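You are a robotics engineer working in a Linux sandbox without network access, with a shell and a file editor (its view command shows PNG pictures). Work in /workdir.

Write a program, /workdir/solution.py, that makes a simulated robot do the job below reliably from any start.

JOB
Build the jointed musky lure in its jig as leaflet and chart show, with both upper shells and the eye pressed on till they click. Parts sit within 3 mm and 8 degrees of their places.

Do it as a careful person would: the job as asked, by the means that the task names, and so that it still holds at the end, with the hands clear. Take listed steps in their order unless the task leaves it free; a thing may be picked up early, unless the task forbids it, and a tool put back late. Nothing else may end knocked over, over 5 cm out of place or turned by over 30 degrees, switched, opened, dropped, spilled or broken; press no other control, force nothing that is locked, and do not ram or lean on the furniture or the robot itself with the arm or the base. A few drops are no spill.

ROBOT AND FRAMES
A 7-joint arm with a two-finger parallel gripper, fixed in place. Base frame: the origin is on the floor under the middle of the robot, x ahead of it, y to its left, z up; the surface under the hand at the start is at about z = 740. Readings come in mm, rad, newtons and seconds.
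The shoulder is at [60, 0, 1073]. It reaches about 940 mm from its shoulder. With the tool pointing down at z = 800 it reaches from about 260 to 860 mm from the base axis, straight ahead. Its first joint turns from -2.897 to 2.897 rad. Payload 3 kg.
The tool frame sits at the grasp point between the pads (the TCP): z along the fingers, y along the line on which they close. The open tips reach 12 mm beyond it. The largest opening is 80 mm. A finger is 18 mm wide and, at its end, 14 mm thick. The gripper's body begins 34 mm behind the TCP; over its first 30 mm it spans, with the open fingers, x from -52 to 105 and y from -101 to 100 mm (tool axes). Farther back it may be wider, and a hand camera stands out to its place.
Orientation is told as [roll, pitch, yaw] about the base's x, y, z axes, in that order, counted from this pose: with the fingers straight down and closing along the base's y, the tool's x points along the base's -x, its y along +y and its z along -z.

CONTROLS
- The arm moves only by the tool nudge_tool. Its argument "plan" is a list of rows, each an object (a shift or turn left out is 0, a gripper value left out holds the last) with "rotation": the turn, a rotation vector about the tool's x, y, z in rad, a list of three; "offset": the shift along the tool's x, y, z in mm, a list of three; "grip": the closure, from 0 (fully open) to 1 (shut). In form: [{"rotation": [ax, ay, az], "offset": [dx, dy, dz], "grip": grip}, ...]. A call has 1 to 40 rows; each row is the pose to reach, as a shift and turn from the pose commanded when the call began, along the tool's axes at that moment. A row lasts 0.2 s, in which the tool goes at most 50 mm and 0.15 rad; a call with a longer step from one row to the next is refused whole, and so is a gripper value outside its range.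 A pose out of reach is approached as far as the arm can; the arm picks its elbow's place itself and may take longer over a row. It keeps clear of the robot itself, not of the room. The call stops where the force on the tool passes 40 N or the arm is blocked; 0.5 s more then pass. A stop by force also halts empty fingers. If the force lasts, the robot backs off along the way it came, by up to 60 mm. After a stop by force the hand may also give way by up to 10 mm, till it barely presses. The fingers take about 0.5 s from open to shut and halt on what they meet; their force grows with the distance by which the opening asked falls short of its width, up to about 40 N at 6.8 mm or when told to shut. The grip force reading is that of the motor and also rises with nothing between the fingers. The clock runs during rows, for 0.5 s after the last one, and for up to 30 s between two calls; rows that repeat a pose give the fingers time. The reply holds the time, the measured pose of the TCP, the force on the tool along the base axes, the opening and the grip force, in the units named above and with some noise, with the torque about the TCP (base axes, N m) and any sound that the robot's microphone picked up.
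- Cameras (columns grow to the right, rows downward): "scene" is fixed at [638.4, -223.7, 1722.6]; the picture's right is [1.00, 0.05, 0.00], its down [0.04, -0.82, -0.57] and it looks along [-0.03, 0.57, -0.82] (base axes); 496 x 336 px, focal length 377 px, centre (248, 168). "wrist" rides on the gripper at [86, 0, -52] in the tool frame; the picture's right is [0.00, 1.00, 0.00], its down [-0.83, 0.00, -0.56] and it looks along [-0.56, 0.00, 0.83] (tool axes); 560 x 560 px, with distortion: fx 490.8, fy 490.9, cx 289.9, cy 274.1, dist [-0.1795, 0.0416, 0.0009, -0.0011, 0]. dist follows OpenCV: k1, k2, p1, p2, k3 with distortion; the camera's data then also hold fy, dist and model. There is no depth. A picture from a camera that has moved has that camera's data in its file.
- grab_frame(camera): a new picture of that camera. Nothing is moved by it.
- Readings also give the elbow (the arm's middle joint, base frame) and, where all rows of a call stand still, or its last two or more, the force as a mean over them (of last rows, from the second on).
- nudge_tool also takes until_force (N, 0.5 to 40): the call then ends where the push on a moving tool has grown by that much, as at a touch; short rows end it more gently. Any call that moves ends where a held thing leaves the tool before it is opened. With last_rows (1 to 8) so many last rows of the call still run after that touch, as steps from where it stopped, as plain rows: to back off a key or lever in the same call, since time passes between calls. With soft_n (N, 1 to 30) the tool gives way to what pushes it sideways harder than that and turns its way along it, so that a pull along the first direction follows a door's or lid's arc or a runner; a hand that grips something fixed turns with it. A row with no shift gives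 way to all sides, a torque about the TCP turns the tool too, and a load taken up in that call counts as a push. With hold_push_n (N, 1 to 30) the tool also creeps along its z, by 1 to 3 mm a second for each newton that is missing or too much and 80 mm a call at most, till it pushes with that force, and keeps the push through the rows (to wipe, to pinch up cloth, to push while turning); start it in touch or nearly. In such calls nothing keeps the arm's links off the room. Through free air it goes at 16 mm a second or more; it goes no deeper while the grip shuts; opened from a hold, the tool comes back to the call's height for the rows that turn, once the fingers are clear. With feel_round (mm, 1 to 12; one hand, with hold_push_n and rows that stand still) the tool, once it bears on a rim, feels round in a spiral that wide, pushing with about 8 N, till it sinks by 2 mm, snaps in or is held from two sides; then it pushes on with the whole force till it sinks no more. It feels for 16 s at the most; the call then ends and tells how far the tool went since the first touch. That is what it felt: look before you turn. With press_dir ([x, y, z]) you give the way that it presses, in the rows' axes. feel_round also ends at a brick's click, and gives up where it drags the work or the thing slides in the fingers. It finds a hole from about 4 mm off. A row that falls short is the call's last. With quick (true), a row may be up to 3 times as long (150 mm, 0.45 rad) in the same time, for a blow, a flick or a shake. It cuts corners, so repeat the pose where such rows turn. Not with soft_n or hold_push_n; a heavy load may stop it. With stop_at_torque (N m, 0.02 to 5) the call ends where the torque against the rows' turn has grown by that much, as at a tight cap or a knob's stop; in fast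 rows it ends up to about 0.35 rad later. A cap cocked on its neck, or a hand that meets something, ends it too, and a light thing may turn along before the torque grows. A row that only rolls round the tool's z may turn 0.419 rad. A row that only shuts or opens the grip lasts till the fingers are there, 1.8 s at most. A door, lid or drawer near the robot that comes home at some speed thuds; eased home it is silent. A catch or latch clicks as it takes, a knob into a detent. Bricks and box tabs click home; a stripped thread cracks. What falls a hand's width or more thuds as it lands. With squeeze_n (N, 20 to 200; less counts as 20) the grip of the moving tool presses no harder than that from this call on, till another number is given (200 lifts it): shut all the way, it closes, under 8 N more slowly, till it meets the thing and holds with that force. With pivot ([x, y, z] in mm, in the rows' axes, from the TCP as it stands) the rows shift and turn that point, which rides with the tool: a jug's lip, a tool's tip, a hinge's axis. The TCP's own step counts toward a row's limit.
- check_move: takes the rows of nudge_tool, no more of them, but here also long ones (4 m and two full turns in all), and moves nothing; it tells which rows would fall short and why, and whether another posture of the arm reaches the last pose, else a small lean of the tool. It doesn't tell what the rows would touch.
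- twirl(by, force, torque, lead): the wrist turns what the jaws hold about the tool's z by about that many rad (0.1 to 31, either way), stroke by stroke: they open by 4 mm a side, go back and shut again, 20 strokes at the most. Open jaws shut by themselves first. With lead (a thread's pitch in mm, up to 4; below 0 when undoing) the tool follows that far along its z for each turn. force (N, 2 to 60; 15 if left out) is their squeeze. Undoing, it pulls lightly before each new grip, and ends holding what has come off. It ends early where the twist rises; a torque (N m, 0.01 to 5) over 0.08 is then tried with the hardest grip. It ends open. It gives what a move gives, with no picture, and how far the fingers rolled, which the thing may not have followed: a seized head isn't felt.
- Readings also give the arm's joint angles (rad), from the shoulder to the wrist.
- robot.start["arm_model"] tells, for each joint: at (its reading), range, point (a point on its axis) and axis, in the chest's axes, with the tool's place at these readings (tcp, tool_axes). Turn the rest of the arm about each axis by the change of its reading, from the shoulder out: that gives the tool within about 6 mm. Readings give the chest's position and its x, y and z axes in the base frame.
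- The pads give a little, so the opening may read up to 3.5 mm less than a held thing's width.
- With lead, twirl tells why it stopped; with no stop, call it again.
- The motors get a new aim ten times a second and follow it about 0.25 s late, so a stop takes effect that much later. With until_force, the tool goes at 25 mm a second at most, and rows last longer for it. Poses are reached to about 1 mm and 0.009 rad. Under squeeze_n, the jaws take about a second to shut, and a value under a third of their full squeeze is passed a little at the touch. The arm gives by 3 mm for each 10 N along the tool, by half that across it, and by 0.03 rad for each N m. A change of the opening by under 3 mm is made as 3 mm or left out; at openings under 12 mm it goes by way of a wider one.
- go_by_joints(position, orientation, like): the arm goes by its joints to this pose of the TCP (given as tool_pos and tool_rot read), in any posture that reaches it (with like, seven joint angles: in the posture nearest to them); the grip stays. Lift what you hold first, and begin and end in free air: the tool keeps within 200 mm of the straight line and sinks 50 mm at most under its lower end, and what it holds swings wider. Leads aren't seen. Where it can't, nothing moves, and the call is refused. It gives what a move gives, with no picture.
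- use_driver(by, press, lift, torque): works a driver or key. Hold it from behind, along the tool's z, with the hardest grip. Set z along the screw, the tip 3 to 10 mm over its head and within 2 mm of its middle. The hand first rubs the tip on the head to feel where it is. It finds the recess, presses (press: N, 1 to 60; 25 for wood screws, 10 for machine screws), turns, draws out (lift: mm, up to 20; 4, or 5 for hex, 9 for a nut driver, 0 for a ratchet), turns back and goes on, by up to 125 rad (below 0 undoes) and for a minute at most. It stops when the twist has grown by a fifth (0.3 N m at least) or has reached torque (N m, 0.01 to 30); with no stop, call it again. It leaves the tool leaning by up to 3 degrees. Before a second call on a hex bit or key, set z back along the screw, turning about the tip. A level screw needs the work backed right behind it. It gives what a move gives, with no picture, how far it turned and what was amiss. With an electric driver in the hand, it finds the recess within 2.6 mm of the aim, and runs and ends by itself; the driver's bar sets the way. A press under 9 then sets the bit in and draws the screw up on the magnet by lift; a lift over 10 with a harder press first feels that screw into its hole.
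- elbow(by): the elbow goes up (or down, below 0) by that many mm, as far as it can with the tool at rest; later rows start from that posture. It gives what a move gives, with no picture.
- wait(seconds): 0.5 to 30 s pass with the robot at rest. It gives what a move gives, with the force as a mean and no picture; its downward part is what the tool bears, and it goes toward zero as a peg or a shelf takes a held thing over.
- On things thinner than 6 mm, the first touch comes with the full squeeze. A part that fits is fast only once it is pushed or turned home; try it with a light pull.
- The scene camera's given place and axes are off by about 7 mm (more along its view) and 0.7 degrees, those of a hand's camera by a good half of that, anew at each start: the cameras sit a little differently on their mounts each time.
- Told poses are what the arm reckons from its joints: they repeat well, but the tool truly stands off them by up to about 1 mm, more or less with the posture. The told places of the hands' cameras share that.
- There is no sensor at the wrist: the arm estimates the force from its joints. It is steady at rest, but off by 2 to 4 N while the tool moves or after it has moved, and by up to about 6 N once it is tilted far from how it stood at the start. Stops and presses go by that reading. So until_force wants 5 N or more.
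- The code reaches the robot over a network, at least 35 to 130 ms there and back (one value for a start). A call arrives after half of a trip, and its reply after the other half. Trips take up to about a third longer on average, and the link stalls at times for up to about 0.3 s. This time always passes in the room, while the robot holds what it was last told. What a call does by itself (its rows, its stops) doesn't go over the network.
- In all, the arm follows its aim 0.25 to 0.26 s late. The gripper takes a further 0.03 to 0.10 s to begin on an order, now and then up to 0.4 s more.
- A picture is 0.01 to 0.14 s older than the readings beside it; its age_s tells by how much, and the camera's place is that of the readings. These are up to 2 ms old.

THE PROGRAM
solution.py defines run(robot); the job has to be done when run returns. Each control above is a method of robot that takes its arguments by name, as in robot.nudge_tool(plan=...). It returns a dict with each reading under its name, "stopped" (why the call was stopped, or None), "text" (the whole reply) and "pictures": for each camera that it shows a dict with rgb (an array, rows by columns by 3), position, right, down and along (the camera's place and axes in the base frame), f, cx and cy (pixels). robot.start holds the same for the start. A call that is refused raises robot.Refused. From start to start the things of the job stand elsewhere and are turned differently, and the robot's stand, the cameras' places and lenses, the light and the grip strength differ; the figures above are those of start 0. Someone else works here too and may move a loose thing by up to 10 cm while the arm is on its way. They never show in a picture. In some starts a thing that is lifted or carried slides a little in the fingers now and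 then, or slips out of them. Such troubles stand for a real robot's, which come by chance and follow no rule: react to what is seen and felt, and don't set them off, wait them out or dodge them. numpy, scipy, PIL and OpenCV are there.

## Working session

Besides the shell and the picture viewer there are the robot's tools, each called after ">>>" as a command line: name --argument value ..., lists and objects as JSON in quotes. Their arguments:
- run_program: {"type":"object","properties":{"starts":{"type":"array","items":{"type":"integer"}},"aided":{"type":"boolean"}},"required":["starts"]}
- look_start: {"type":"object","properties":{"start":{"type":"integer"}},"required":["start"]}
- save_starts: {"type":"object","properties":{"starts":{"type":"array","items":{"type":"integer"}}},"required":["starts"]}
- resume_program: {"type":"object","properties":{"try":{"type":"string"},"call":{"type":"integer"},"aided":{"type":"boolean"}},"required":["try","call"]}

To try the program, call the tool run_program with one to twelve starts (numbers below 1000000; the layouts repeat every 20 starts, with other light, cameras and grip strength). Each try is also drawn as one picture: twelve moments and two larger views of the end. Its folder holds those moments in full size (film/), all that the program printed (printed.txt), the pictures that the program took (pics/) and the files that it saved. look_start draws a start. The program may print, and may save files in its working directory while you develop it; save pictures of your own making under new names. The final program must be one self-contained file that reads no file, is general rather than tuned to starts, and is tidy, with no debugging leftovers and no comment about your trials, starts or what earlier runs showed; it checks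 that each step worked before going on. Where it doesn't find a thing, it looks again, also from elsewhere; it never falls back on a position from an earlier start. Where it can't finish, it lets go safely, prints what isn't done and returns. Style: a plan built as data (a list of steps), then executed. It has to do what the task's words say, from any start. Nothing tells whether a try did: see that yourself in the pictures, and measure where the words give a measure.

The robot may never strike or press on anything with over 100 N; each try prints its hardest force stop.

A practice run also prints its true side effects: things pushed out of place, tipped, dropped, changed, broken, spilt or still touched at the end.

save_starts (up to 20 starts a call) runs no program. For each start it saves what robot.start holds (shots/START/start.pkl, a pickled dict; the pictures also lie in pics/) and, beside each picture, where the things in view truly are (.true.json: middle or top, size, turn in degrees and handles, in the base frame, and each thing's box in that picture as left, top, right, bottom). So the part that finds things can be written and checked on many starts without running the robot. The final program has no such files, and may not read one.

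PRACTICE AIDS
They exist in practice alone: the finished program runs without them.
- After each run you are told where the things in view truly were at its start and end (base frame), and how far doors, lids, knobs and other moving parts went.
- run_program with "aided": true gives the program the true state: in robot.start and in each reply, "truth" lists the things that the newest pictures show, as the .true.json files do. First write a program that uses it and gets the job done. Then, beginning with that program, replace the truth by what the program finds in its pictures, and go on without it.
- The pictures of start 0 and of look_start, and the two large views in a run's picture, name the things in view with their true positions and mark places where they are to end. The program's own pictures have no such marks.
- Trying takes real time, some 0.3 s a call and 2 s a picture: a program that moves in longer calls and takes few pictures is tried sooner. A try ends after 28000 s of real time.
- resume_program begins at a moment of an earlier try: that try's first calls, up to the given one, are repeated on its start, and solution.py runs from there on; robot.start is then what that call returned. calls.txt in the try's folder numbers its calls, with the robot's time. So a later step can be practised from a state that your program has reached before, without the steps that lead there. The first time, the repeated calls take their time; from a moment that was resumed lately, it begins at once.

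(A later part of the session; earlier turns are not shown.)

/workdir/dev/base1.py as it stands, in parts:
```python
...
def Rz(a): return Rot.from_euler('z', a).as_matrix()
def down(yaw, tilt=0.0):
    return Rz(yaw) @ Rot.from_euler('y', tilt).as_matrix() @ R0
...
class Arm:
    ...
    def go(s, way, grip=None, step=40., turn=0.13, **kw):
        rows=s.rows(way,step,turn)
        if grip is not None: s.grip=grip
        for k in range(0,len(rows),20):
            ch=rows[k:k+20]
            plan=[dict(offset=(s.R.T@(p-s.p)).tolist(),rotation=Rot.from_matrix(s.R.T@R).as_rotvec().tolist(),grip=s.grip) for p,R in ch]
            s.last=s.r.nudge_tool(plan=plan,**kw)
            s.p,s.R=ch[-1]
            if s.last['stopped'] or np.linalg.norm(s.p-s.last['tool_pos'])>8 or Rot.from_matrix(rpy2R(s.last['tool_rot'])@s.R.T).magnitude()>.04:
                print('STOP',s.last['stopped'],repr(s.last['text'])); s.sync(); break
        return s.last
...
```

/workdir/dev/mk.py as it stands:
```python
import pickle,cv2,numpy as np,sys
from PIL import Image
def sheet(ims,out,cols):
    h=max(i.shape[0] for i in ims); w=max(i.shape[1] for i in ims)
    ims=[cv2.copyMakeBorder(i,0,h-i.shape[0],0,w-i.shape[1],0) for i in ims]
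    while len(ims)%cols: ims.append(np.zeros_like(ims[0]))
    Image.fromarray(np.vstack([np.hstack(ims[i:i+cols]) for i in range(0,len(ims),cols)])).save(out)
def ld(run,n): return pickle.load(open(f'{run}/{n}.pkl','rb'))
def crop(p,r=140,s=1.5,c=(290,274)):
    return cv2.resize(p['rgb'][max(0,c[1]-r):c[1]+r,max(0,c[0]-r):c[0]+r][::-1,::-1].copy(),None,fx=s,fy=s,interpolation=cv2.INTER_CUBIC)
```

View /workdir/dev/a.png

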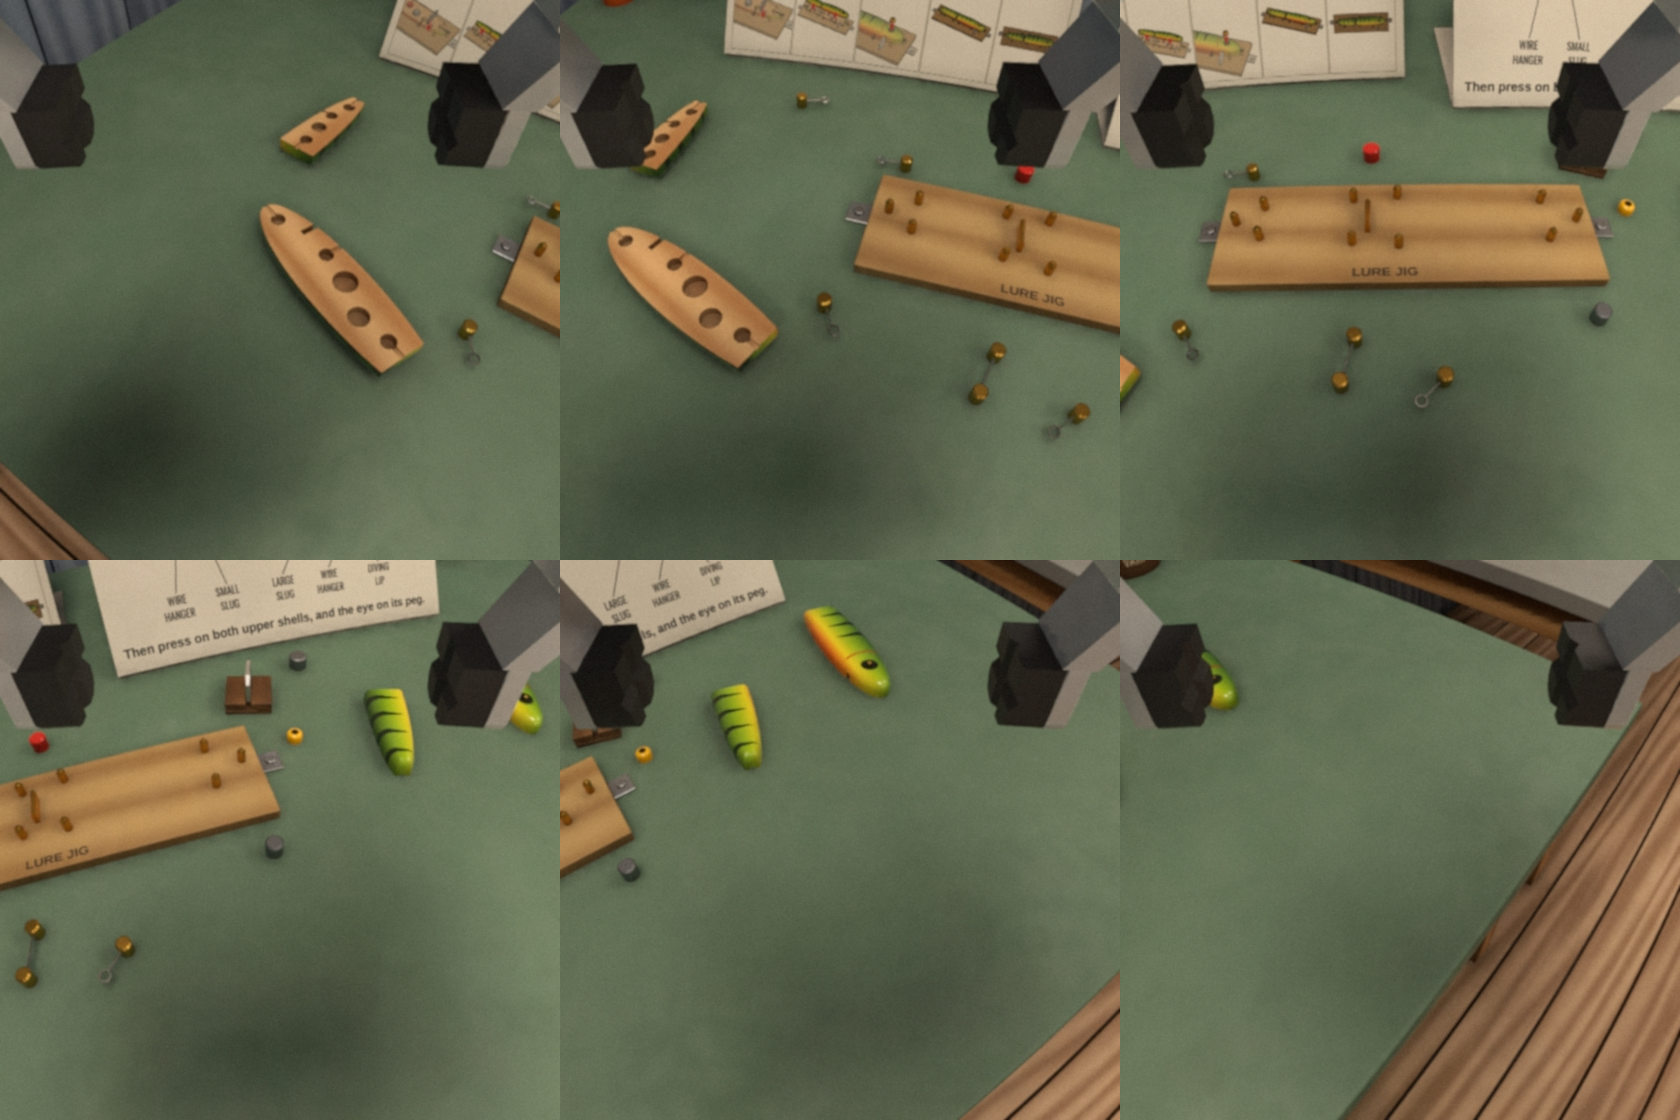

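View /workdir/dev/b.png

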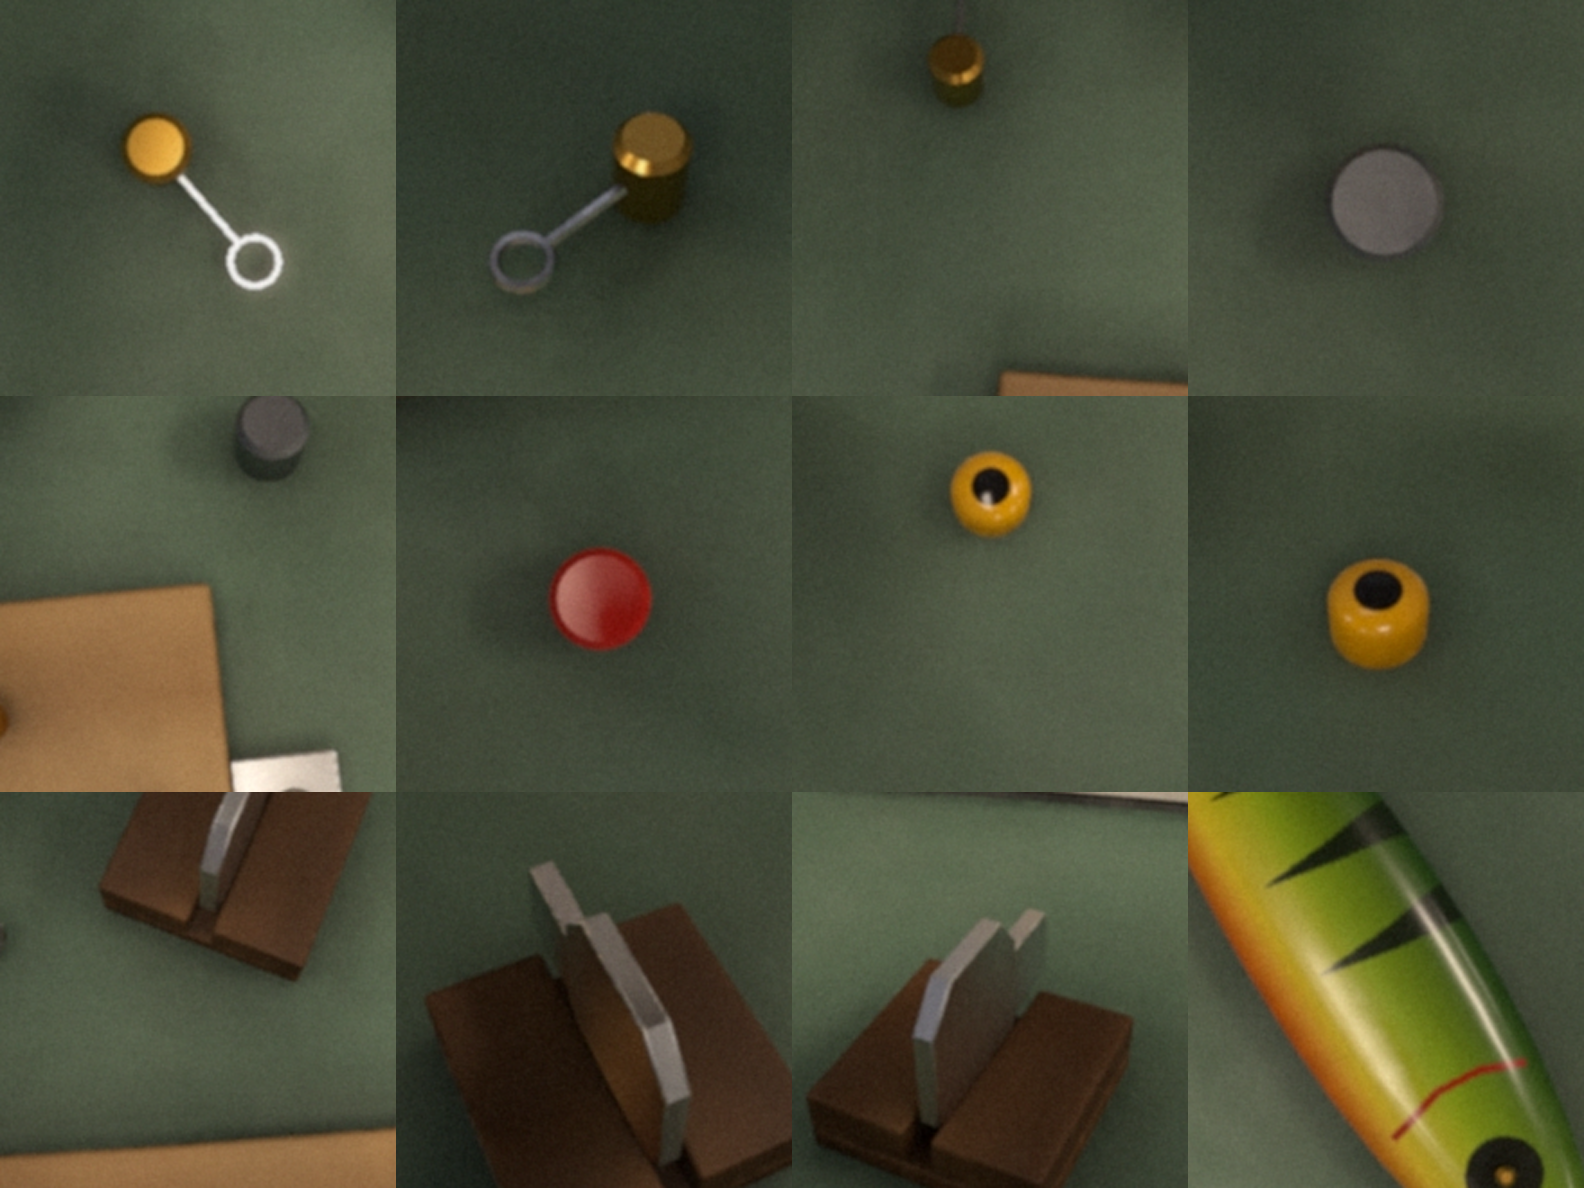

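```bash
cd /workdir; cat dev/cal2.py | head -60; python -c "
import pickle,numpy as np,json
np.set_printoptions(suppress=True,precision=4)
print(pickle.load(open('dev/cal15.pkl','rb')))
t=json.load(open('shots/15/pics/000_scene.true.json'))
for o in (t if isinstance(t,list) else t.get('things',t)): print({k:v for k,v in o.items() if k!='box'})
"; tail -5 runs/004_start15/calls.txt | cut -c1-600; cat runs/004_start15/printed.txt | grep -v '^\[' | sed -n 1,6p | cut -c1-300
```

```text
import sys; sys.path.insert(0,'dev')
from fitlib import *; from mk import *
R='runs/004_start15'
V=[View(ld(R,f'jig{k}')) for k in range(17)]
x=pickle.load(open('dev/cal15.pkl','rb'))[:12]
PEG=np.array([-.1,.35,.9])*-1
# 12: pegs
pg=[153,-130,18,-49,25.5,-9,29.5,124,22.5,10,4,2.5,9,13,0]
def pegs(p):
    L=[(p[0]+p[14],0),(-p[0]+p[14],0)]+[(p[i],s*p[i+1]) for i in(1,3,5,7) for s in(1,-1)]
    return [(a,b+p[9]) for a,b in L]
def model(x):
    J=flat(x[0],x[1],740,x[2]); p=x[12:27]
    M=[('hull',ap(J,box(-x[3],x[3],-x[4],x[4],0,x[5])),WOOD)]
    for a,b in pegs(p): M.append(('hull',ap(J,np.vstack([circle(a,b,x[5],p[10],16),circle(a,b,x[5]+p[12],p[10],16),circle(a,b,x[5]+p[13],p[11],16)])),-PEG))
    return M
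cam=lambda x,i,v: v.told@pose(x[6:9],x[9:12])
x,A=fit(V,model,np.r_[x,pg],cam,radii=(6,4,3,2),verbose=True,gap=4)
print(x[:9],np.degrees(x[2]),np.degrees(x[9:12]),x[12:])
cam2=lambda x,i,v: pose(x[27+3*i:30+3*i])@v.told@pose(x[6:9],x[9:12])
x2,A=fit(V,model,np.r_[x,np.zeros(51)],cam2,radii=(4,2,2),verbose=True,gap=4,prior=lambda x:x[27:]*2.0)
print(x2[:9],np.degrees(x2[2]),np.degrees(x2[9:12]),x2[12:27]); print(x2[27:].reshape(-1,3).T.round(2))
from base1 import rpy2R,CAM
print(np.array([np.array(v.pic['tool_pos'])+rpy2R(v.pic['tool_rot'])@CAM-v.pic['position'] for v in V]).T.round(2))
pickle.dump(x2,open('dev/cal15.pkl','wb'))
sheet([draw(V[i],model(x2)[1:],cam2(x2,i,V[i]),s=2)[:500,:800] for i in (11,12)],'dev/a.png',2)
[ 519.9932  419.6843   -0.7831  168.2621   55.9339   11.2329   -0.3598
    0.9598    1.0233   -0.        0.0003    0.0062  153.1821 -129.6335
   17.85    -48.407    25.1741   -8.6538   28.8761  123.6263   22.7348
    9.9472    3.8428    2.3762   11.6741   14.2942   -0.1276   -0.1391
   -0.5463   -0.0182   -0.092    -0.3182   -0.2033   -0.2471   -0.0782
   -0.3515   -0.5841   -0.1491   -1.1259    0.0025    0.2195    0.2524
   -0.4084   -0.0031    0.0035    0.111     0.0629    0.2435    0.6335
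   -0.0093   -0.059     0.5833    0.2617    0.1741    0.4512   -0.1925
    0.1526   -0.3838   -0.2549    0.1119   -0.3083    0.3379   -0.4015
    0.0731    0.2033    0.0368    0.9225    0.5278   -0.3848    0.7457
    0.084    -0.0165    0.4236   -0.1262   -0.0602    0.0619    0.0346
   -0.0061]
{'name': 'lower head shell', 'centre': [353.0, 372.0, 749.0], 'size': [180.0, 54.0, 18.0], 'yaw': -23.0, 'tilt': 0, 'foot_top_z': [740.0, 758.0]}
{'name': 'lower tail shell', 'centre': [249.0, 699.0, 749.0], 'size': [110.0, 41.0, 18.0], 'yaw': 30.0, 'tilt': 0, 'foot_top_z': [740.0, 758.0]}
{'name': 'wire hanger', 'centre': [618.0, 481.0, 748.0], 'size': [37.0, 12.0, 16.0], 'yaw': -83.0, 'tilt': 0, 'foot_top_z': [740.0, 756.0]}
{'name': 'wire hanger', 'centre': [328.0, 618.0, 748.0], 'size': [37.0, 12.0, 16.0], 'yaw': 171.0, 'tilt': 0, 'foot_top_z': [740.0, 756.0]}
{'name': 'wire hanger', 'centre': [224.0, 519.0, 748.0], 'size': [37.0, 12.0, 16.0], 'yaw': -67.0, 'tilt': 0, 'foot_top_z': [740.0, 756.0]}
{'name': 'joint link', 'centre': [489.0, 649.0, 748.0], 'size': [50.0, 12.0, 16.0], 'yaw': 47.0, 'tilt': 0, 'foot_top_z': [740.0, 756.0]}
{'name': 'large ballast slug', 'centre': [512.0, 233.0, 748.0], 'size': [20.0, 20.0, 16.0], 'yaw': 75.0, 'tilt': 0, 'foot_top_z': [740.0, 756.0]}
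{'name': 'small ballast slug', 'centre': [710.0, 352.0, 748.0], 'size': [15.0, 15.0, 16.0], 'yaw': -139.0, 'tilt': 0, 'foot_top_z': [740.0, 756.0]}
{'name': 'rattle chamber', 'centre': [486.0, 313.0, 748.0], 'size': [17.0, 17.0, 16.0], 'yaw': 126.0, 'tilt': 0, 'foot_top_z': [740.0, 756.0]}
{'name': 'diving lip', 'centre': [679.0, 442.0, 763.0], 'size': [4.0, 48.0, 36.0], 'yaw': -71.0, 'tilt': 0, 'foot_top_z': [745.0, 781.0]}
{'name': 'upper head shell', 'centre': [592.0, 118.0, 751.0], 'size': [180.0, 54.0, 22.0], 'yaw': -135.0, 'tilt': 0, 'foot_top_z': [740.0, 762.0]}
{'name': 'upper tail shell', 'centre': [776.0, 183.0, 749.0], 'size': [110.0, 41.0, 18.0], 'yaw': 35.0, 'tilt': 0, 'foot_top_z': [740.0, 758.0]}
{'name': 'glass eye', 'centre': [713.0, 248.0, 745.0], 'size': [15.0, 15.0, 11.0], 'yaw': -175.0, 'tilt': 0, 'foot_top_z': [740.0, 751.0]}
195 249.2 s nudge_tool
196 249.3 s grab_frame
197 253.9 s nudge_tool
198 254.8 s nudge_tool
199 254.9 s grab_frame
wait t 3.1 cmd [ 400.  330. 1050.] err [0.5 0.2 0.2] rerr [ 0.     0.003 -0.001] F [-0.7, 0.8, 0.0] w 79.9 0.1 q [ 1.13 -0.2  -0.34  2.34 -0.08  1.    0.05]
wait t 4.2 cmd [ 400.  330. 1050.] err [0.5 0.2 0.2] rerr [-0.001  0.004 -0.001] F [-0.6, 0.8, -0.1] w 79.9 0.0 q [ 1.13 -0.2  -0.34  2.34 -0.08  1.    0.05]
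wait t 5.3 cmd [ 400.  330. 1050.] err [0.5 0.2 0.2] rerr [-0.001  0.004 -0.001] F [-0.8, 0.7, -0.1] w 79.9 0.0 q [ 1.13 -0.2  -0.34  2.34 -0.08  1.    0.05]
wait t 6.5 cmd [ 400.  330. 1050.] err [0.5 0.2 0.2] rerr [ 0.     0.003 -0.001] F [-0.6, 0.7, -0.1] w 79.9 0.2 q [ 1.13 -0.2  -0.34  2.34 -0.08  1.    0.05]
small t 7.3 cmd [ 400.5  330.  1050. ] err [0.  0.3 0.2] rerr [ 0.     0.003 -0.001] F [-0.6, 0.7, -0.2] w 79.9 0.0 q [ 1.13 -0.2  -0.34  2.34 -0.08  1.    0.05]
small t 8.2 cmd [ 401.  330. 1050.] err [0.6 0.6 0.3] rerr [-0.001  0.004 -0.001] F [-1.2, 0.0, -0.4] w 79.9 0.1 q [ 1.12 -0.2  -0.34  2.34 -0.08  1.    0.04]
```

```bash
cd /workdir; cat > dev/exp1.py <<'EOF'
def Hm(p,R): 
    T=np.eye(4); T[:3,:3]=R; T[:3,3]=p; return T
def flat(x,y,z,yaw): return Hm([x,y,z],Rz(yaw))
def run(robot):
    a=Arm(robot); log=open('log.txt','w')
    def say(tag):
        L=a.last
        print(tag,'t',L['clock'],'stop',L['stopped'],'pos',L['tool_pos'],'err',(np.array(L['tool_pos'])-a.p).round(1),'F',L['ft_force'],'M',L.get('moment'),'w',L['gripper_width'],L['grip_force'],file=log)
        print('   ',repr(L['text']),file=log); log.flush()
    def snap(n):
        L=robot.grab_frame(camera='wrist'); p=dict(L['pictures']['wrist']); p['truth']=L.get('truth'); p['tool_pos']=a.last['tool_pos']; p['tool_rot']=a.last['tool_rot']; p['cmd']=(a.p,a.R); p['w']=a.last['gripper_width']
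        pickle.dump(p,open(f'{n}.pkl','wb')); return p
    a.go([([400,330,1000],down(.8))])
    T=robot.grab_frame(camera='scene')['truth']
    JY=-.7831
    J=flat(520,419.7,752,JY)@flat(0,10,0,0); H=J@flat(58,0,0,0); TL=J@flat(-93,0,0,0)
    def get(n,k=0): return [t for t in T if t['name']==n][k]
    rad=np.radians
    # name,k,target,grasp x,tip z over the bottom,open,axis
    steps=[('lower tail shell',0,TL,8,4,62,0),('lower head shell',0,H,-28,4,76,0),
      ('joint link',0,J@flat(-35,0,10,0),0,9.5,66,90),
      ('rattle chamber',0,H@flat(-45,5,10,0),0,9.5,36,None),('small ballast slug',0,TL@flat(14,-3,10,0),0,9.5,36,None),('large ballast slug',0,H@flat(-14,-7,10,0),0,9.5,36,None)]
    for i,(n,k,G,gx,tip,op,ax) in enumerate(steps):
        t=get(n,k); py=rad(t['yaw']); P=flat(*t['centre'][:2],t['foot_top_z'][0],py)
        gy=np.arctan2(G[1,0],G[0,0])
        az=np.arctan2(P[1,3],P[0,3]-60)
        if ax is None: yp=az; yq=JY+np.pi
        else:
            best=None
            for yq in (gy+rad(ax)+np.pi,gy+rad(ax)):
                yq=(yq-1.4+np.pi)%(2*np.pi)+1.4-np.pi
                yp=(yq+py-gy-az-.7+np.pi)%(2*np.pi)+az+.7-np.pi
                c=max(abs(yp-az-.7),abs(yq-.8-.7))
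                if best is None or c<best[0]: best=(c,yp,yq)
            _,yp,yq=best
        pp=(P@[gx,0,tip+12,1])[:3]; pq=(G@[gx,0,tip+12,1])[:3]; Rp,Rq=down(yp),down(yq)
        print('==',n,np.degrees([yp,yq]),file=log)
        a.go([(np.r_[a.p[:2],880],a.R),(np.r_[pp[:2],880],Rp),(pp+[0,0,45],Rp)],grip=1-op/80); say('above'); snap(f's{i}_look')
        a.go([(pp+[0,0,15],Rp)]); a.go([(pp,Rp)],step=5,until_force=10); say('down'); snap(f's{i}_open')
        a.go([(pp,Rp)],grip=1); say('shut'); snap(f's{i}_shut')
        a.go([(pp+[0,0,30],Rp)],step=15); say('lift'); snap(f's{i}_lift')
        a.go([(np.r_[pp[:2],860],Rp),(np.r_[pq[:2],860],Rq),(pq+[0,0,28],Rq)],step=30); say('hover'); snap(f's{i}_hover')
        a.go([(pq+[0,0,12],Rq)],step=5,until_force=10); say('near'); snap(f's{i}_near')
        a.go([(pq-[0,0,3],Rq)],step=2,until_force=8); say('in'); snap(f's{i}_in')
        a.last=robot.wait(seconds=.5); say('wait')
        w=a.last['gripper_width']
        a.go([(a.p,a.R)],grip=max(0,1-(w+12)/80)); say('open')
        a.go([(a.p+[0,0,45],a.R)]); say('up'); p=snap(f's{i}_done'); print(n,[t for t in p['truth'] if t['name']==n],(G[:3,3]).round(1))
EOF
cat dev/base1.py dev/exp1.py > solution.py
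```

```text
(no output)
```

>>> run_program --starts '[15]' --aided true

```text
start 15: the program crashed; ended at 2 s after 2 calls; force stops 0; side effects: none; picture: runs/007_start15/film.png
truly, at the start (base frame, mm): lower head shell middle [353.0, 372.0, 749.0], turned -23.0 degrees; lower tail shell middle [249.0, 699.0, 749.0], turned 30.0 degrees; wire hanger middle [618.0, 481.0, 748.0], turned -83.0 degrees; wire hanger middle [328.0, 618.0, 748.0], turned 171.0 degrees; wire hanger middle [224.0, 519.0, 748.0], turned -67.0 degrees; joint link middle [489.0, 649.0, 748.0], turned 47.0 degrees; large ballast slug middle [512.0, 233.0, 748.0], turned 75.0 degrees; small ballast slug middle [710.0, 352.0, 748.0], turned -139.0 degrees; rattle chamber middle [486.0, 313.0, 748.0], turned 126.0 degrees; diving lip middle [679.0, 442.0, 763.0], turned -71.0 degrees; upper head shell middle [592.0, 118.0, 751.0], turned -135.0 degrees; upper tail shell middle [776.0, 183.0, 749.0], turned 35.0 degrees; glass eye middle [713.0, 248.0, 745.0], turned -175.0 degrees
truly, at the end (base frame, mm): lower head shell middle [353.0, 372.0, 749.0], turned -23.0 degrees; wire hanger middle [618.0, 481.0, 748.0], turned -83.0 degrees; wire hanger middle [328.0, 618.0, 748.0], turned 171.0 degrees; wire hanger middle [402.0, 750.0, 748.0], turned 25.0 degrees; joint link middle [489.0, 649.0, 748.0], turned 47.0 degrees; large ballast slug middle [512.0, 233.0, 748.0], turned 75.0 degrees; small ballast slug middle [710.0, 352.0, 748.0], turned -139.0 degrees; rattle chamber middle [486.0, 313.0, 748.0], turned 126.0 degrees; diving lip middle [679.0, 442.0, 763.0], turned -71.0 degrees; upper head shell middle [592.0, 118.0, 751.0], turned -135.0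 degrees; upper tail shell middle [776.0, 183.0, 749.0], turned 35.0 degrees; glass eye middle [713.0, 248.0, 745.0], turned -175.0 degrees; slotted block middle [674.0, 440.0, 747.0], turned -71.0 degrees
Traceback (most recent call last):
  File "solution.py", line 73, in run
    t=get(n,k); py=rad(t['yaw']); P=flat(*t['centre'][:2],t['foot_top_z'][0],py)
  File "solution.py", line 66, in get
    def get(n,k=0): return [t for t in T if t['name']==n][k]
                           ~~~~~~~~~~~~~~~~~~~~~~~~~~~~~~^^^
IndexError: list index out of range
```

```bash
cd /workdir; sed -i "s/    T=robot.grab_frame(camera='scene')\['truth'\]/    T=list({(t['name'],tuple(t['centre'])):t for t in robot.start['truth']+robot.grab_frame(camera='scene')['truth']}.values())/" dev/exp1.py; cat dev/base1.py dev/exp1.py > solution.py
```

```text
(no output)
```

>>> run_program --starts '[15]' --aided true

```text
start 15: the program ran to its end; ended at 119 s after 117 calls; force stops 1, the hardest at 40 N; side effects: none; picture: runs/008_start15/film.png
truly, at the start (base frame, mm): lower head shell middle [353.0, 372.0, 749.0], turned -23.0 degrees; lower tail shell middle [249.0, 699.0, 749.0], turned 30.0 degrees; wire hanger middle [618.0, 481.0, 748.0], turned -83.0 degrees; wire hanger middle [328.0, 618.0, 748.0], turned 171.0 degrees; wire hanger middle [224.0, 519.0, 748.0], turned -67.0 degrees; joint link middle [489.0, 649.0, 748.0], turned 47.0 degrees; large ballast slug middle [512.0, 233.0, 748.0], turned 75.0 degrees; small ballast slug middle [710.0, 352.0, 748.0], turned -139.0 degrees; rattle chamber middle [486.0, 313.0, 748.0], turned 126.0 degrees; diving lip middle [679.0, 442.0, 763.0], turned -71.0 degrees; upper head shell middle [592.0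, 118.0, 751.0], turned -135.0 degrees; upper tail shell middle [776.0, 183.0, 749.0], turned 35.0 degrees; glass eye middle [713.0, 248.0, 745.0], turned -175.0 degrees
truly, at the end (base frame, mm): lower head shell middle [328.0, 453.0, 749.0], turned -35.0 degrees; lower tail shell middle [461.0, 493.0, 761.0], turned -45.0 degrees; wire hanger middle [618.0, 481.0, 748.0], turned -83.0 degrees; joint link middle [503.0, 452.0, 766.0], turned -44.0 degrees; large ballast slug middle [556.0, 392.0, 760.0], turned -177.0 degrees; small ballast slug middle [469.0, 482.0, 769.0], turned -33.0 degrees; rattle chamber middle [538.0, 427.0, 760.0], turned -135.0 degrees; diving lip middle [679.0, 442.0, 763.0], turned -71.0 degrees; upper head shell middle [592.0, 118.0, 751.0], turned -135.0 degrees; upper tail shell middle [776.0, 183.0, 749.0], turned 35.0 degrees; glass eye middle [713.0, 248.0, 745.0], turned -175.0 degrees; slotted block middle [674.0, 440.0, 747.0], turned -71.0 degrees; lure chart middle [938.0, 459.0, 873.0], turned -56.0 degrees; leaflet middle [618.0, 825.0, 873.0], turned -34.0 degrees
s far along as the tool got"
STOP stopped in row 1: the force on the tool passed its limit at 40 N (the readings are from after the stop); the commanded pose is now the measured one "clock: 30.3\ntool_pos: [326.3, 382.7, 762.1]\ntool_rot: [0.004, -0.002, 2.74]\nft_force: [0.8, 0.5, -0.4]\nmoment: [-0.09, 0.12, 0.12]\ngripper_width: 32.0\ngrip_force: 0.2\njoint angles: [0.967, 0.442, -0.003, 2.466, 0.012, 0.239, -1.787]\nelbow: [179.0, 171.9, 1323.9]\njoints allow a turn about the tool's z of: [4.712, -2.618]\nchest position: [-0.1, 0.1, 1072.9]\nchest axes: [[1.0, 0.0, 0.0], [0.0, 1.0, 0.0], [0.0, 0.0, 1.0]]\nstops so far: 1, the hardest at 40 N\nstopped in row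 1: the force on the tool passed its limit at 40 N (the readings are from after the stop); the commanded pose is now the measured one"
lower head shell [{'name': 'lower head shell', 'centre': [328.0, 453.0, 749.0], 'size': [180.0, 54.0, 18.0], 'yaw': -35.0, 'tilt': 0, 'foot_top_z': [740.0, 758.0]}] [568.2 385.9 752. ]
STOP stopped in row 8: the force on the tool changed by as much as was asked; the commanded pose now lies on the row's line, as far along as the tool got "clock: 57.6\ntool_pos: [502.5, 451.5, 784.3]\ntool_rot: [0.002, -0.001, 0.787]\nft_force: [-0.9, -1.0, 1.9]\nmoment: [0.02, -0.16, 0.17]\ngripper_width: 48.2\ngrip_force: 39.0\njoint angles: [1.108, 0.717, -0.319, 1.864, 0.368, 0.616, -0.227]\nelbow: [201.9, 226.7, 1259.9]\njoints allow a turn about the tool's z of: [2.618, -4.189]\nchest position: [-0.1, 0.1, 1072.9]\nchest axes: [[1.0, 0.0, 0.0], [0.0, 1.0, 0.0], [0.0, 0.0, 1.0]]\nstops so far: 1, the hardest at 40 N\nstopped in row 8: the force on the tool changed by as much as was asked; the commanded pose now lies on the row's line, as far along as the tool got"
joint link [{'name': 'joint link', 'centre': [503.0, 452.0, 766.0], 'size': [50.0, 12.0, 16.0], 'yaw': -44.0, 'tilt': 16, 'foot_top_z': [752.0, 781.0]}] [502.2 451.5 762. ]
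rattle chamber [{'name': 'rattle chamber', 'centre': [538.0, 427.0, 760.0], 'size': [17.0, 17.0, 16.0], 'yaw': -135.0, 'tilt': 0, 'foot_top_z': [752.0, 768.0]}] [539.8 421.2 762. ]
small ballast slug [{'name': 'small ballast slug', 'centre': [469.0, 482.0, 769.0], 'size': [15.0, 15.0, 16.0], 'yaw': -33.0, 'tilt': 0, 'foot_top_z': [761.0, 777.0]}] [468.9 480.4 762. ]
large ballast slug [{'name': 'large ballast slug', 'centre': [556.0, 392.0, 760.0], 'size': [20.0, 20.0, 16.0], 'yaw': -177.0, 'tilt': 0, 'foot_top_z': [752.0, 768.0]}] [553.3 390.8 762. ]
```

```bash
cd /workdir; grep -v "^    " runs/008_start15/log.txt | cut -c1-200 | head -42; rm -f dev/a.png; python -c "
import sys; sys.path.insert(0,'dev')
from mk import *
r='runs/008_start15'
sheet([cv2.resize(ld(r,f's{i}_{n}')['rgb'][::-1,::-1].copy(),None,fx=.7,fy=.7,interpolation=cv2.INTER_AREA) for i in (0,1,4) for n in ('open','shut','hover','in')],'dev/a.png',4)"
```

```text
== lower tail shell [210.     135.1317]
above t 9.1 stop None pos [255.7, 703.1, 800.3] err [-0.2  0.1 -0.7] F [-1.3, 0.2, -0.4] M [-0.17, -0.1, 0.16] w 62.0 0.0
down t 11.2 stop None pos [256.2, 703.0, 756.0] err [0.3 0.  0. ] F [0.8, 0.7, 0.7] M [-0.18, 0.04, 0.16] w 62.0 0.0
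shut t 12.9 stop None pos [256.2, 703.0, 756.0] err [0.3 0.  0. ] F [0.7, 0.7, 0.6] M [-0.17, 0.04, 0.15] w 38.0 38.9
lift t 13.9 stop None pos [255.7, 703.2, 785.8] err [-0.2  0.2 -0.2] F [-0.8, 0.6, -1.2] M [-0.16, -0.02, -0.04] w 38.0 38.9
hover t 18.0 stop None pos [467.5, 486.9, 796.0] err [0.7 0.1 0. ] F [-1.3, -0.6, 0.0] M [0.11, -0.1, 0.03] w 38.0 38.6
near t 19.4 stop None pos [467.2, 486.9, 779.8] err [ 0.4  0.1 -0.2] F [0.1, 1.0, 0.2] M [-0.09, -0.02, 0.18] w 38.0 39.1
in t 22.0 stop stopped in row 8: the force on the tool changed by as much as was asked; the commanded pose now lies on the row's line, as far along as the tool got pos [467.0, 487.4, 768.2] err [0. 0.
wait t 23.1 stop None pos [467.2, 487.3, 768.2] err [ 0.2 -0.1  0. ] F [-0.1, 0.1, 0.1] M [0.01, -0.01, 0.26] w 38.0 39.3
open t 23.9 stop None pos [467.2, 487.3, 768.2] err [ 0.2 -0.1  0. ] F [0.0, 0.2, -0.1] M [-0.01, 0.0, 0.25] w 49.8 0.1
up t 24.9 stop None pos [466.7, 486.7, 812.9] err [-0.3 -0.7 -0.3] F [-0.1, -0.1, -0.8] M [-0.02, -0.03, 0.05] w 49.8 0.0
== lower head shell [157.     135.1317]
above t 27.4 stop None pos [327.0, 383.2, 801.8] err [-0.2  0.3  0.8] F [-0.3, 0.0, -0.4] M [-0.09, -0.08, 0.13] w 75.9 0.1
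down t 29.2 stop stopped in row 2: the force on the tool changed by as much as was asked; the commanded pose now lies on the row's line, as far along as the tool got pos [327.7, 383.0, 769.5] err [0. 
shut t 30.3 stop stopped in row 1: the force on the tool passed its limit at 40 N (the readings are from after the stop); the commanded pose is now the measured one pos [326.3, 382.7, 762.1] err [0. 0
lift t 31.3 stop None pos [327.1, 382.8, 786.2] err [-0.1 -0.1  0.2] F [-0.7, 1.2, -1.3] M [-0.16, 0.02, 0.0] w 0.0 29.8
hover t 34.9 stop None pos [549.1, 405.6, 796.8] err [ 0.8 -0.   0.8] F [-1.5, 1.2, -0.4] M [-0.15, -0.19, 0.11] w 0.0 30.2
near t 36.3 stop None pos [548.4, 405.7, 780.5] err [0.1 0.1 0.5] F [-1.6, 0.7, -0.2] M [-0.08, -0.21, 0.15] w 0.0 29.2
in t 38.5 stop None pos [548.5, 405.8, 765.7] err [0.2 0.2 0.7] F [-0.2, 1.2, -0.2] M [-0.1, -0.09, 0.18] w 0.0 30.1
wait t 39.7 stop None pos [548.4, 405.9, 765.7] err [0.1 0.3 0.7] F [-0.2, 1.2, -0.2] M [-0.12, -0.07, 0.17] w 0.0 30.1
open t 40.6 stop None pos [548.4, 405.9, 765.7] err [0.1 0.3 0.7] F [-0.1, 1.3, -0.1] M [-0.11, -0.09, 0.16] w 11.9 0.1
up t 41.6 stop None pos [547.6, 404.9, 810.4] err [-0.7 -0.7  0.4] F [-1.4, 0.6, -0.8] M [-0.1, -0.11, -0.02] w 11.9 0.0
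== joint link [137.      45.1317]
above t 44.6 stop None pos [489.3, 648.7, 807.8] err [ 0.3 -0.3  1.3] F [-0.9, 0.7, -1.0] M [-0.08, -0.07, 0.07] w 66.0 0.1
down t 46.9 stop None pos [489.6, 649.2, 762.3] err [0.6 0.2 0.8] F [0.3, 0.9, -0.1] M [-0.23, 0.0, 0.12] w 66.0 0.1
shut t 48.4 stop None pos [489.6, 649.0, 762.8] err [0.6 0.  1.3] F [-0.7, 0.8, 0.6] M [-0.16, -0.11, 0.12] w 48.2 38.8
lift t 49.4 stop None pos [489.3, 649.1, 792.7] err [0.3 0.1 1.2] F [-1.4, 0.3, -1.2] M [-0.03, -0.15, 0.0] w 48.2 38.5
hover t 53.7 stop None pos [502.5, 450.9, 812.7] err [ 0.3 -0.6  1.2] F [-0.7, 0.6, -1.1] M [-0.09, -0.08, 0.05] w 48.2 38.7
near t 55.1 stop None pos [502.5, 451.1, 796.1] err [ 0.3 -0.4  0.6] F [-0.4, 1.0, -0.7] M [-0.16, -0.06, 0.2] w 48.2 39.1
in t 57.6 stop stopped in row 8: the force on the tool changed by as much as was asked; the commanded pose now lies on the row's line, as far along as the tool got pos [502.5, 451.5, 784.3] err [0. 0.
wait t 58.8 stop None pos [502.6, 451.6, 784.3] err [0.1 0.1 0. ] F [-0.8, -0.7, 1.6] M [-0.01, -0.16, 0.17] w 48.2 38.3
open t 59.7 stop None pos [502.6, 451.6, 784.3] err [0.1 0.1 0. ] F [-0.8, -0.5, 1.3] M [-0.01, -0.18, 0.15] w 60.1 0.1
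up t 60.7 stop None pos [501.9, 450.9, 828.9] err [-0.6 -0.6 -0.4] F [-0.3, 0.8, -0.3] M [-0.08, 0.0, 0.07] w 60.1 0.0
== rattle chamber [ 36.3063 135.1317]
above t 62.9 stop None pos [486.1, 312.8, 805.8] err [ 0.1 -0.2 -0.7] F [-0.2, 0.0, 0.3] M [-0.12, -0.08, 0.1] w 36.0 0.0
down t 64.9 stop None pos [485.2, 313.0, 761.1] err [-0.8  0.  -0.4] F [-0.1, 0.8, 0.0] M [-0.01, -0.07, 0.18] w 36.0 0.0
shut t 66.0 stop None pos [485.2, 312.9, 761.2] err [-0.8 -0.1 -0.3] F [-0.1, 0.8, -0.1] M [0.0, -0.09, 0.17] w 15.2 38.8
lift t 67.0 stop None pos [485.6, 312.4, 791.7] err [-0.4 -0.6  0.2] F [-0.7, 1.4, -0.4] M [-0.1, -0.01, 0.03] w 15.2 39.0
hover t 71.4 stop None pos [539.8, 420.9, 811.5] err [ 0.  -0.3  0. ] F [-0.7, 1.5, -0.7] M [-0.19, 0.06, 0.06] w 15.2 38.9
near t 72.9 stop None pos [539.6, 420.8, 795.6] err [-0.2 -0.4  0.1] F [-0.2, 0.3, 0.4] M [-0.12, 0.0, 0.22] w 15.2 39.0
in t 75.1 stop None pos [539.3, 420.7, 781.0] err [-0.5 -0.5  0.5] F [-0.2, 0.4, -0.7] M [-0.06, -0.06, 0.14] w 15.2 38.7
wait t 76.2 stop None pos [539.4, 420.8, 781.1] err [-0.4 -0.4  0.6] F [-0.2, 0.5, -0.6] M [-0.07, -0.07, 0.16] w 15.2 39.1
```

View /workdir/dev/a.png

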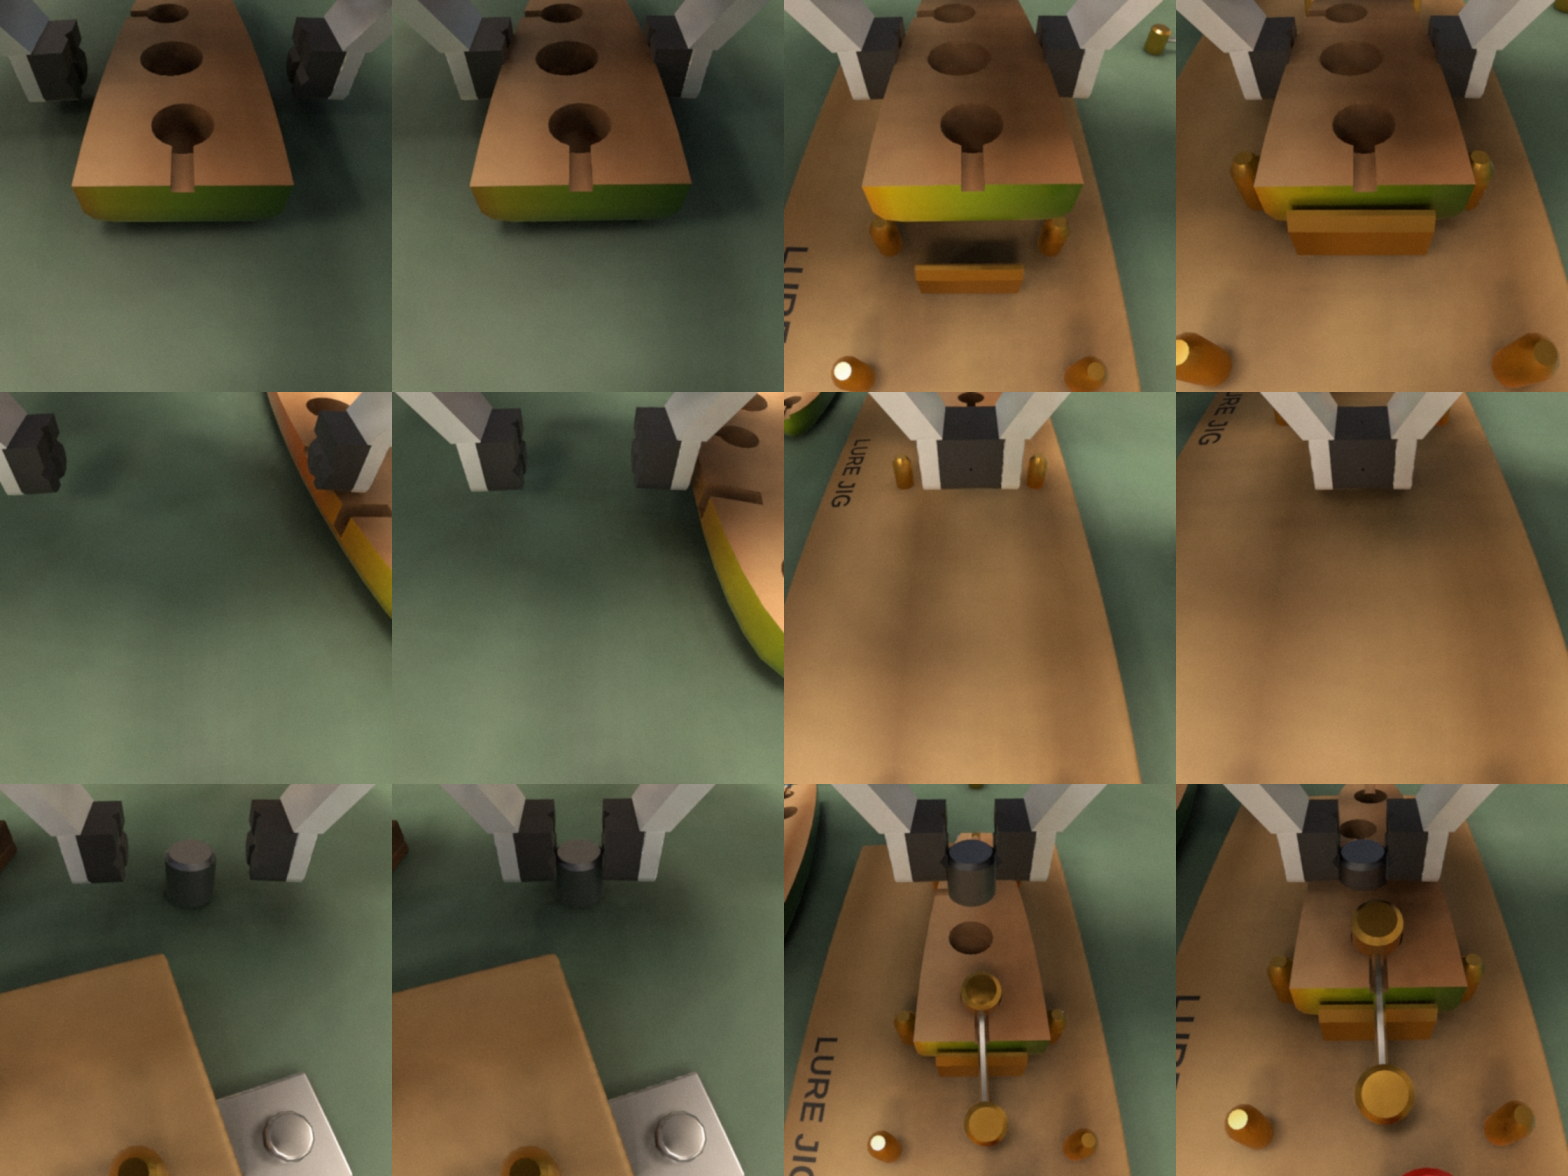

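```bash
cd /workdir
cat > dev/exp1.py <<'EOF'
def Hm(p,R): 
    T=np.eye(4); T[:3,:3]=R; T[:3,3]=p; return T
def flat(x,y,z,yaw): return Hm([x,y,z],Rz(yaw))
def run(robot):
    a=Arm(robot); log=open('log.txt','w')
    import builtins; P0=builtins.print; builtins.print=lambda *x,**k: P0(*x,**{'file':log,**k})
    def say(tag):
        L=a.last
        print(tag,'t',L['clock'],'stop',(L['stopped'] or '')[:40],'pos',L['tool_pos'],'err',(np.array(L['tool_pos'])-a.p).round(1),'F',L['ft_force'],'w',L['gripper_width'],L['grip_force'],[l for l in L['text'].split('\n') if l.split(':')[0] not in('clock','tool_pos','tool_rot','ft_force','moment','gripper_width','grip_force','joint angles','elbow','chest position','chest axes','stops so far') and not l.startswith(('joints allow','stopped'))],[k for k in L if k not in robot.start]); log.flush()
    def snap(n):
        L=robot.grab_frame(camera='wrist'); p=dict(L['pictures']['wrist']); p['truth']=L.get('truth'); p['tool_pos']=a.last['tool_pos']; p['tool_rot']=a.last['tool_rot']; p['cmd']=(a.p,a.R); p['w']=a.last['gripper_width']
        pickle.dump(p,open(f'{n}.pkl','wb')); return p
    a.go([([400,330,1000],down(.8))])
    T=list({(t['name'],tuple(t['centre'])):t for t in robot.start['truth']+robot.grab_frame(camera='scene')['truth']+[dict(name='wire hanger',centre=[402.,750.,748.],yaw=25.,foot_top_z=[740,756])]}.values())
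    JY=-.7831
    J=flat(520,419.7,752,JY)@flat(0,10,0,0); H=J@flat(58,0,0,0); TL=J@flat(-93,0,0,0)
    def get(n,k=0): return [t for t in T if t['name']==n][k]
    rad=np.radians; pi=np.pi
    steps=[('lower tail shell',0,TL,(8,0),4,62,0),('lower head shell',0,H,(-8,0),17-2.5,76,0),
      ('joint link',0,J@flat(-35,0,9,0),(0,0),10,66,90),
      ('rattle chamber',0,H@flat(-45,5,9,0),(0,0),10,36,None),('small ballast slug',0,TL@flat(14,-3,9,0),(0,0),10,36,None),('large ballast slug',0,H@flat(-14,-7,9,0),(0,0),10,36,None),
      ('wire hanger',0,TL@flat(-36,0,9,pi)@flat(12.3,0,0,0),(-12.3,0),10,30,0),('wire hanger',1,TL@flat(-11,-5,9,-pi/2)@flat(12.3,0,0,0),(-12.3,0),10,30,90),
      ('wire hanger',2,H@flat(16,-11,9,-pi/2)@flat(12.3,0,0,0),(-12.3,0),10,30,90),('wire hanger',3,H@flat(70,0,9,0)@flat(12.3,0,0,0),(-12.3,0),10,30,0),
      ('diving lip',0,H@flat(46.5,-33,0,0),(0,-7),24,30,90),
      ('upper tail shell',0,TL@flat(0,0,18,0),(8,0),2,62,0),('upper head shell',0,H@flat(0,0,18,0),(-8,0),2,76,0),
      ('glass eye',0,H@flat(56.5,4,18+17,0),(0,0),3,36,None)]
    steps[1]=('lower head shell',0,H,(-24,0),4,76,0)
    for i,(n,k,G,(gx,gyy),tip,op,ax) in enumerate(steps):
        t=get(n,k)
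        for rep in range(3):
            py=rad(t['yaw']); P=flat(*t['centre'][:2],t['foot_top_z'][0],py)
            gy=np.arctan2(G[1,0],G[0,0])
            az=np.arctan2(P[1,3],P[0,3]-60)
            if ax is None: yp=az; yq=JY+np.pi
            else:
                best=None
                for yq in (gy+rad(ax)+np.pi,gy+rad(ax)):
                    yq=(yq-1.4+np.pi)%(2*np.pi)+1.4-np.pi
                    yp=(yq+py-gy-az-.7+np.pi)%(2*np.pi)+az+.7-np.pi
                    c=max(abs(yp-az-.7),abs(yq-.8-.7))
                    if best is None or c<best[0]: best=(c,yp,yq)
                _,yp,yq=best
            pp=(P@[gx,gyy,tip+12,1])[:3]; pq=(G@[gx,gyy,tip+12,1])[:3]; Rp,Rq=down(yp),down(yq)
            print('==',n,np.degrees([yp,yq]))
            a.go([(np.r_[a.p[:2],880],a.R),(np.r_[pp[:2],880],Rp),(pp+[0,0,55],Rp)],grip=1-op/80); say('above'); L=snap(f's{i}_look')
            c=[u for u in L['truth'] if u['name']==n] or [u for u in robot.grab_frame(camera='scene')['truth'] if u['name']==n] or [t]
            u=min(c,key=lambda u:np.hypot(*(np.array(u['centre'])-t['centre'])[:2]))
            if u['centre']==t['centre']: break
            t=u; print('moved',u)
        a.go([(pp+[0,0,15],Rp)]); a.go([(pp,Rp)],step=5,until_force=10); say('down'); snap(f's{i}_open')
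        a.go([(a.p,Rp)],grip=1); say('shut'); snap(f's{i}_shut')
        a.go([(pp+[0,0,30],Rp)],step=15); say('lift'); snap(f's{i}_lift')
        a.go([(np.r_[pp[:2],870],Rp),(np.r_[pq[:2],870],Rq),(pq+[0,0,32],Rq)],step=30); say('hover'); snap(f's{i}_hover')
        a.go([(pq+[0,0,14],Rq)],step=5,until_force=10); say('near'); snap(f's{i}_near')
        a.go([(pq-[0,0,3],Rq)],step=2,until_force=8); say(f'in {a.last["tool_pos"][2]-pq[2]:.1f}'); snap(f's{i}_in')
        w=a.last['gripper_width']
        a.go([(a.p,a.R)],grip=max(0,1-(w+12)/80)); say('open')
        a.go([(a.p+[0,0,45],a.R)]); say('up'); p=snap(f's{i}_done'); print(n,[(t['centre'],t['yaw'],t['tilt'],t['foot_top_z']) for t in p['truth'] if t['name']==n],(G[:3,3]).round(1))
        if i>=11:
            top=(G@[gx,0,11 if i==13 else 18,1])[:3]+[0,0,12]
            a.go([(top+[0,0,20],Rq)],grip=1); a.go([(top-[0,0,3],Rq)],step=3,until_force=6); say(f'touch {a.last["tool_pos"][2]-top[2]:.1f}')
            for j in range(14):
                a.go([(a.p-[0,0,1.2],Rq)]); say(f'press {a.last["tool_pos"][2]-top[2]:.1f}')
                if a.last['stopped'] or 'click' in a.last['text']: break
            a.go([(a.p+[0,0,45],a.R)]); p=snap(f's{i}_pressed'); print(n,[(t['centre'],t['yaw'],t['tilt'],t['foot_top_z']) for t in p['truth'] if t['name']==n],(G[:3,3]).round(1))
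    builtins.print=P0
EOF
sed -i "s/print('STOP',s.last\['stopped'\],repr(s.last\['text'\])); s.sync()/s.sync()/" dev/base1.py
cat dev/base1.py dev/exp1.py > solution.py
```

```text
(no output)
```

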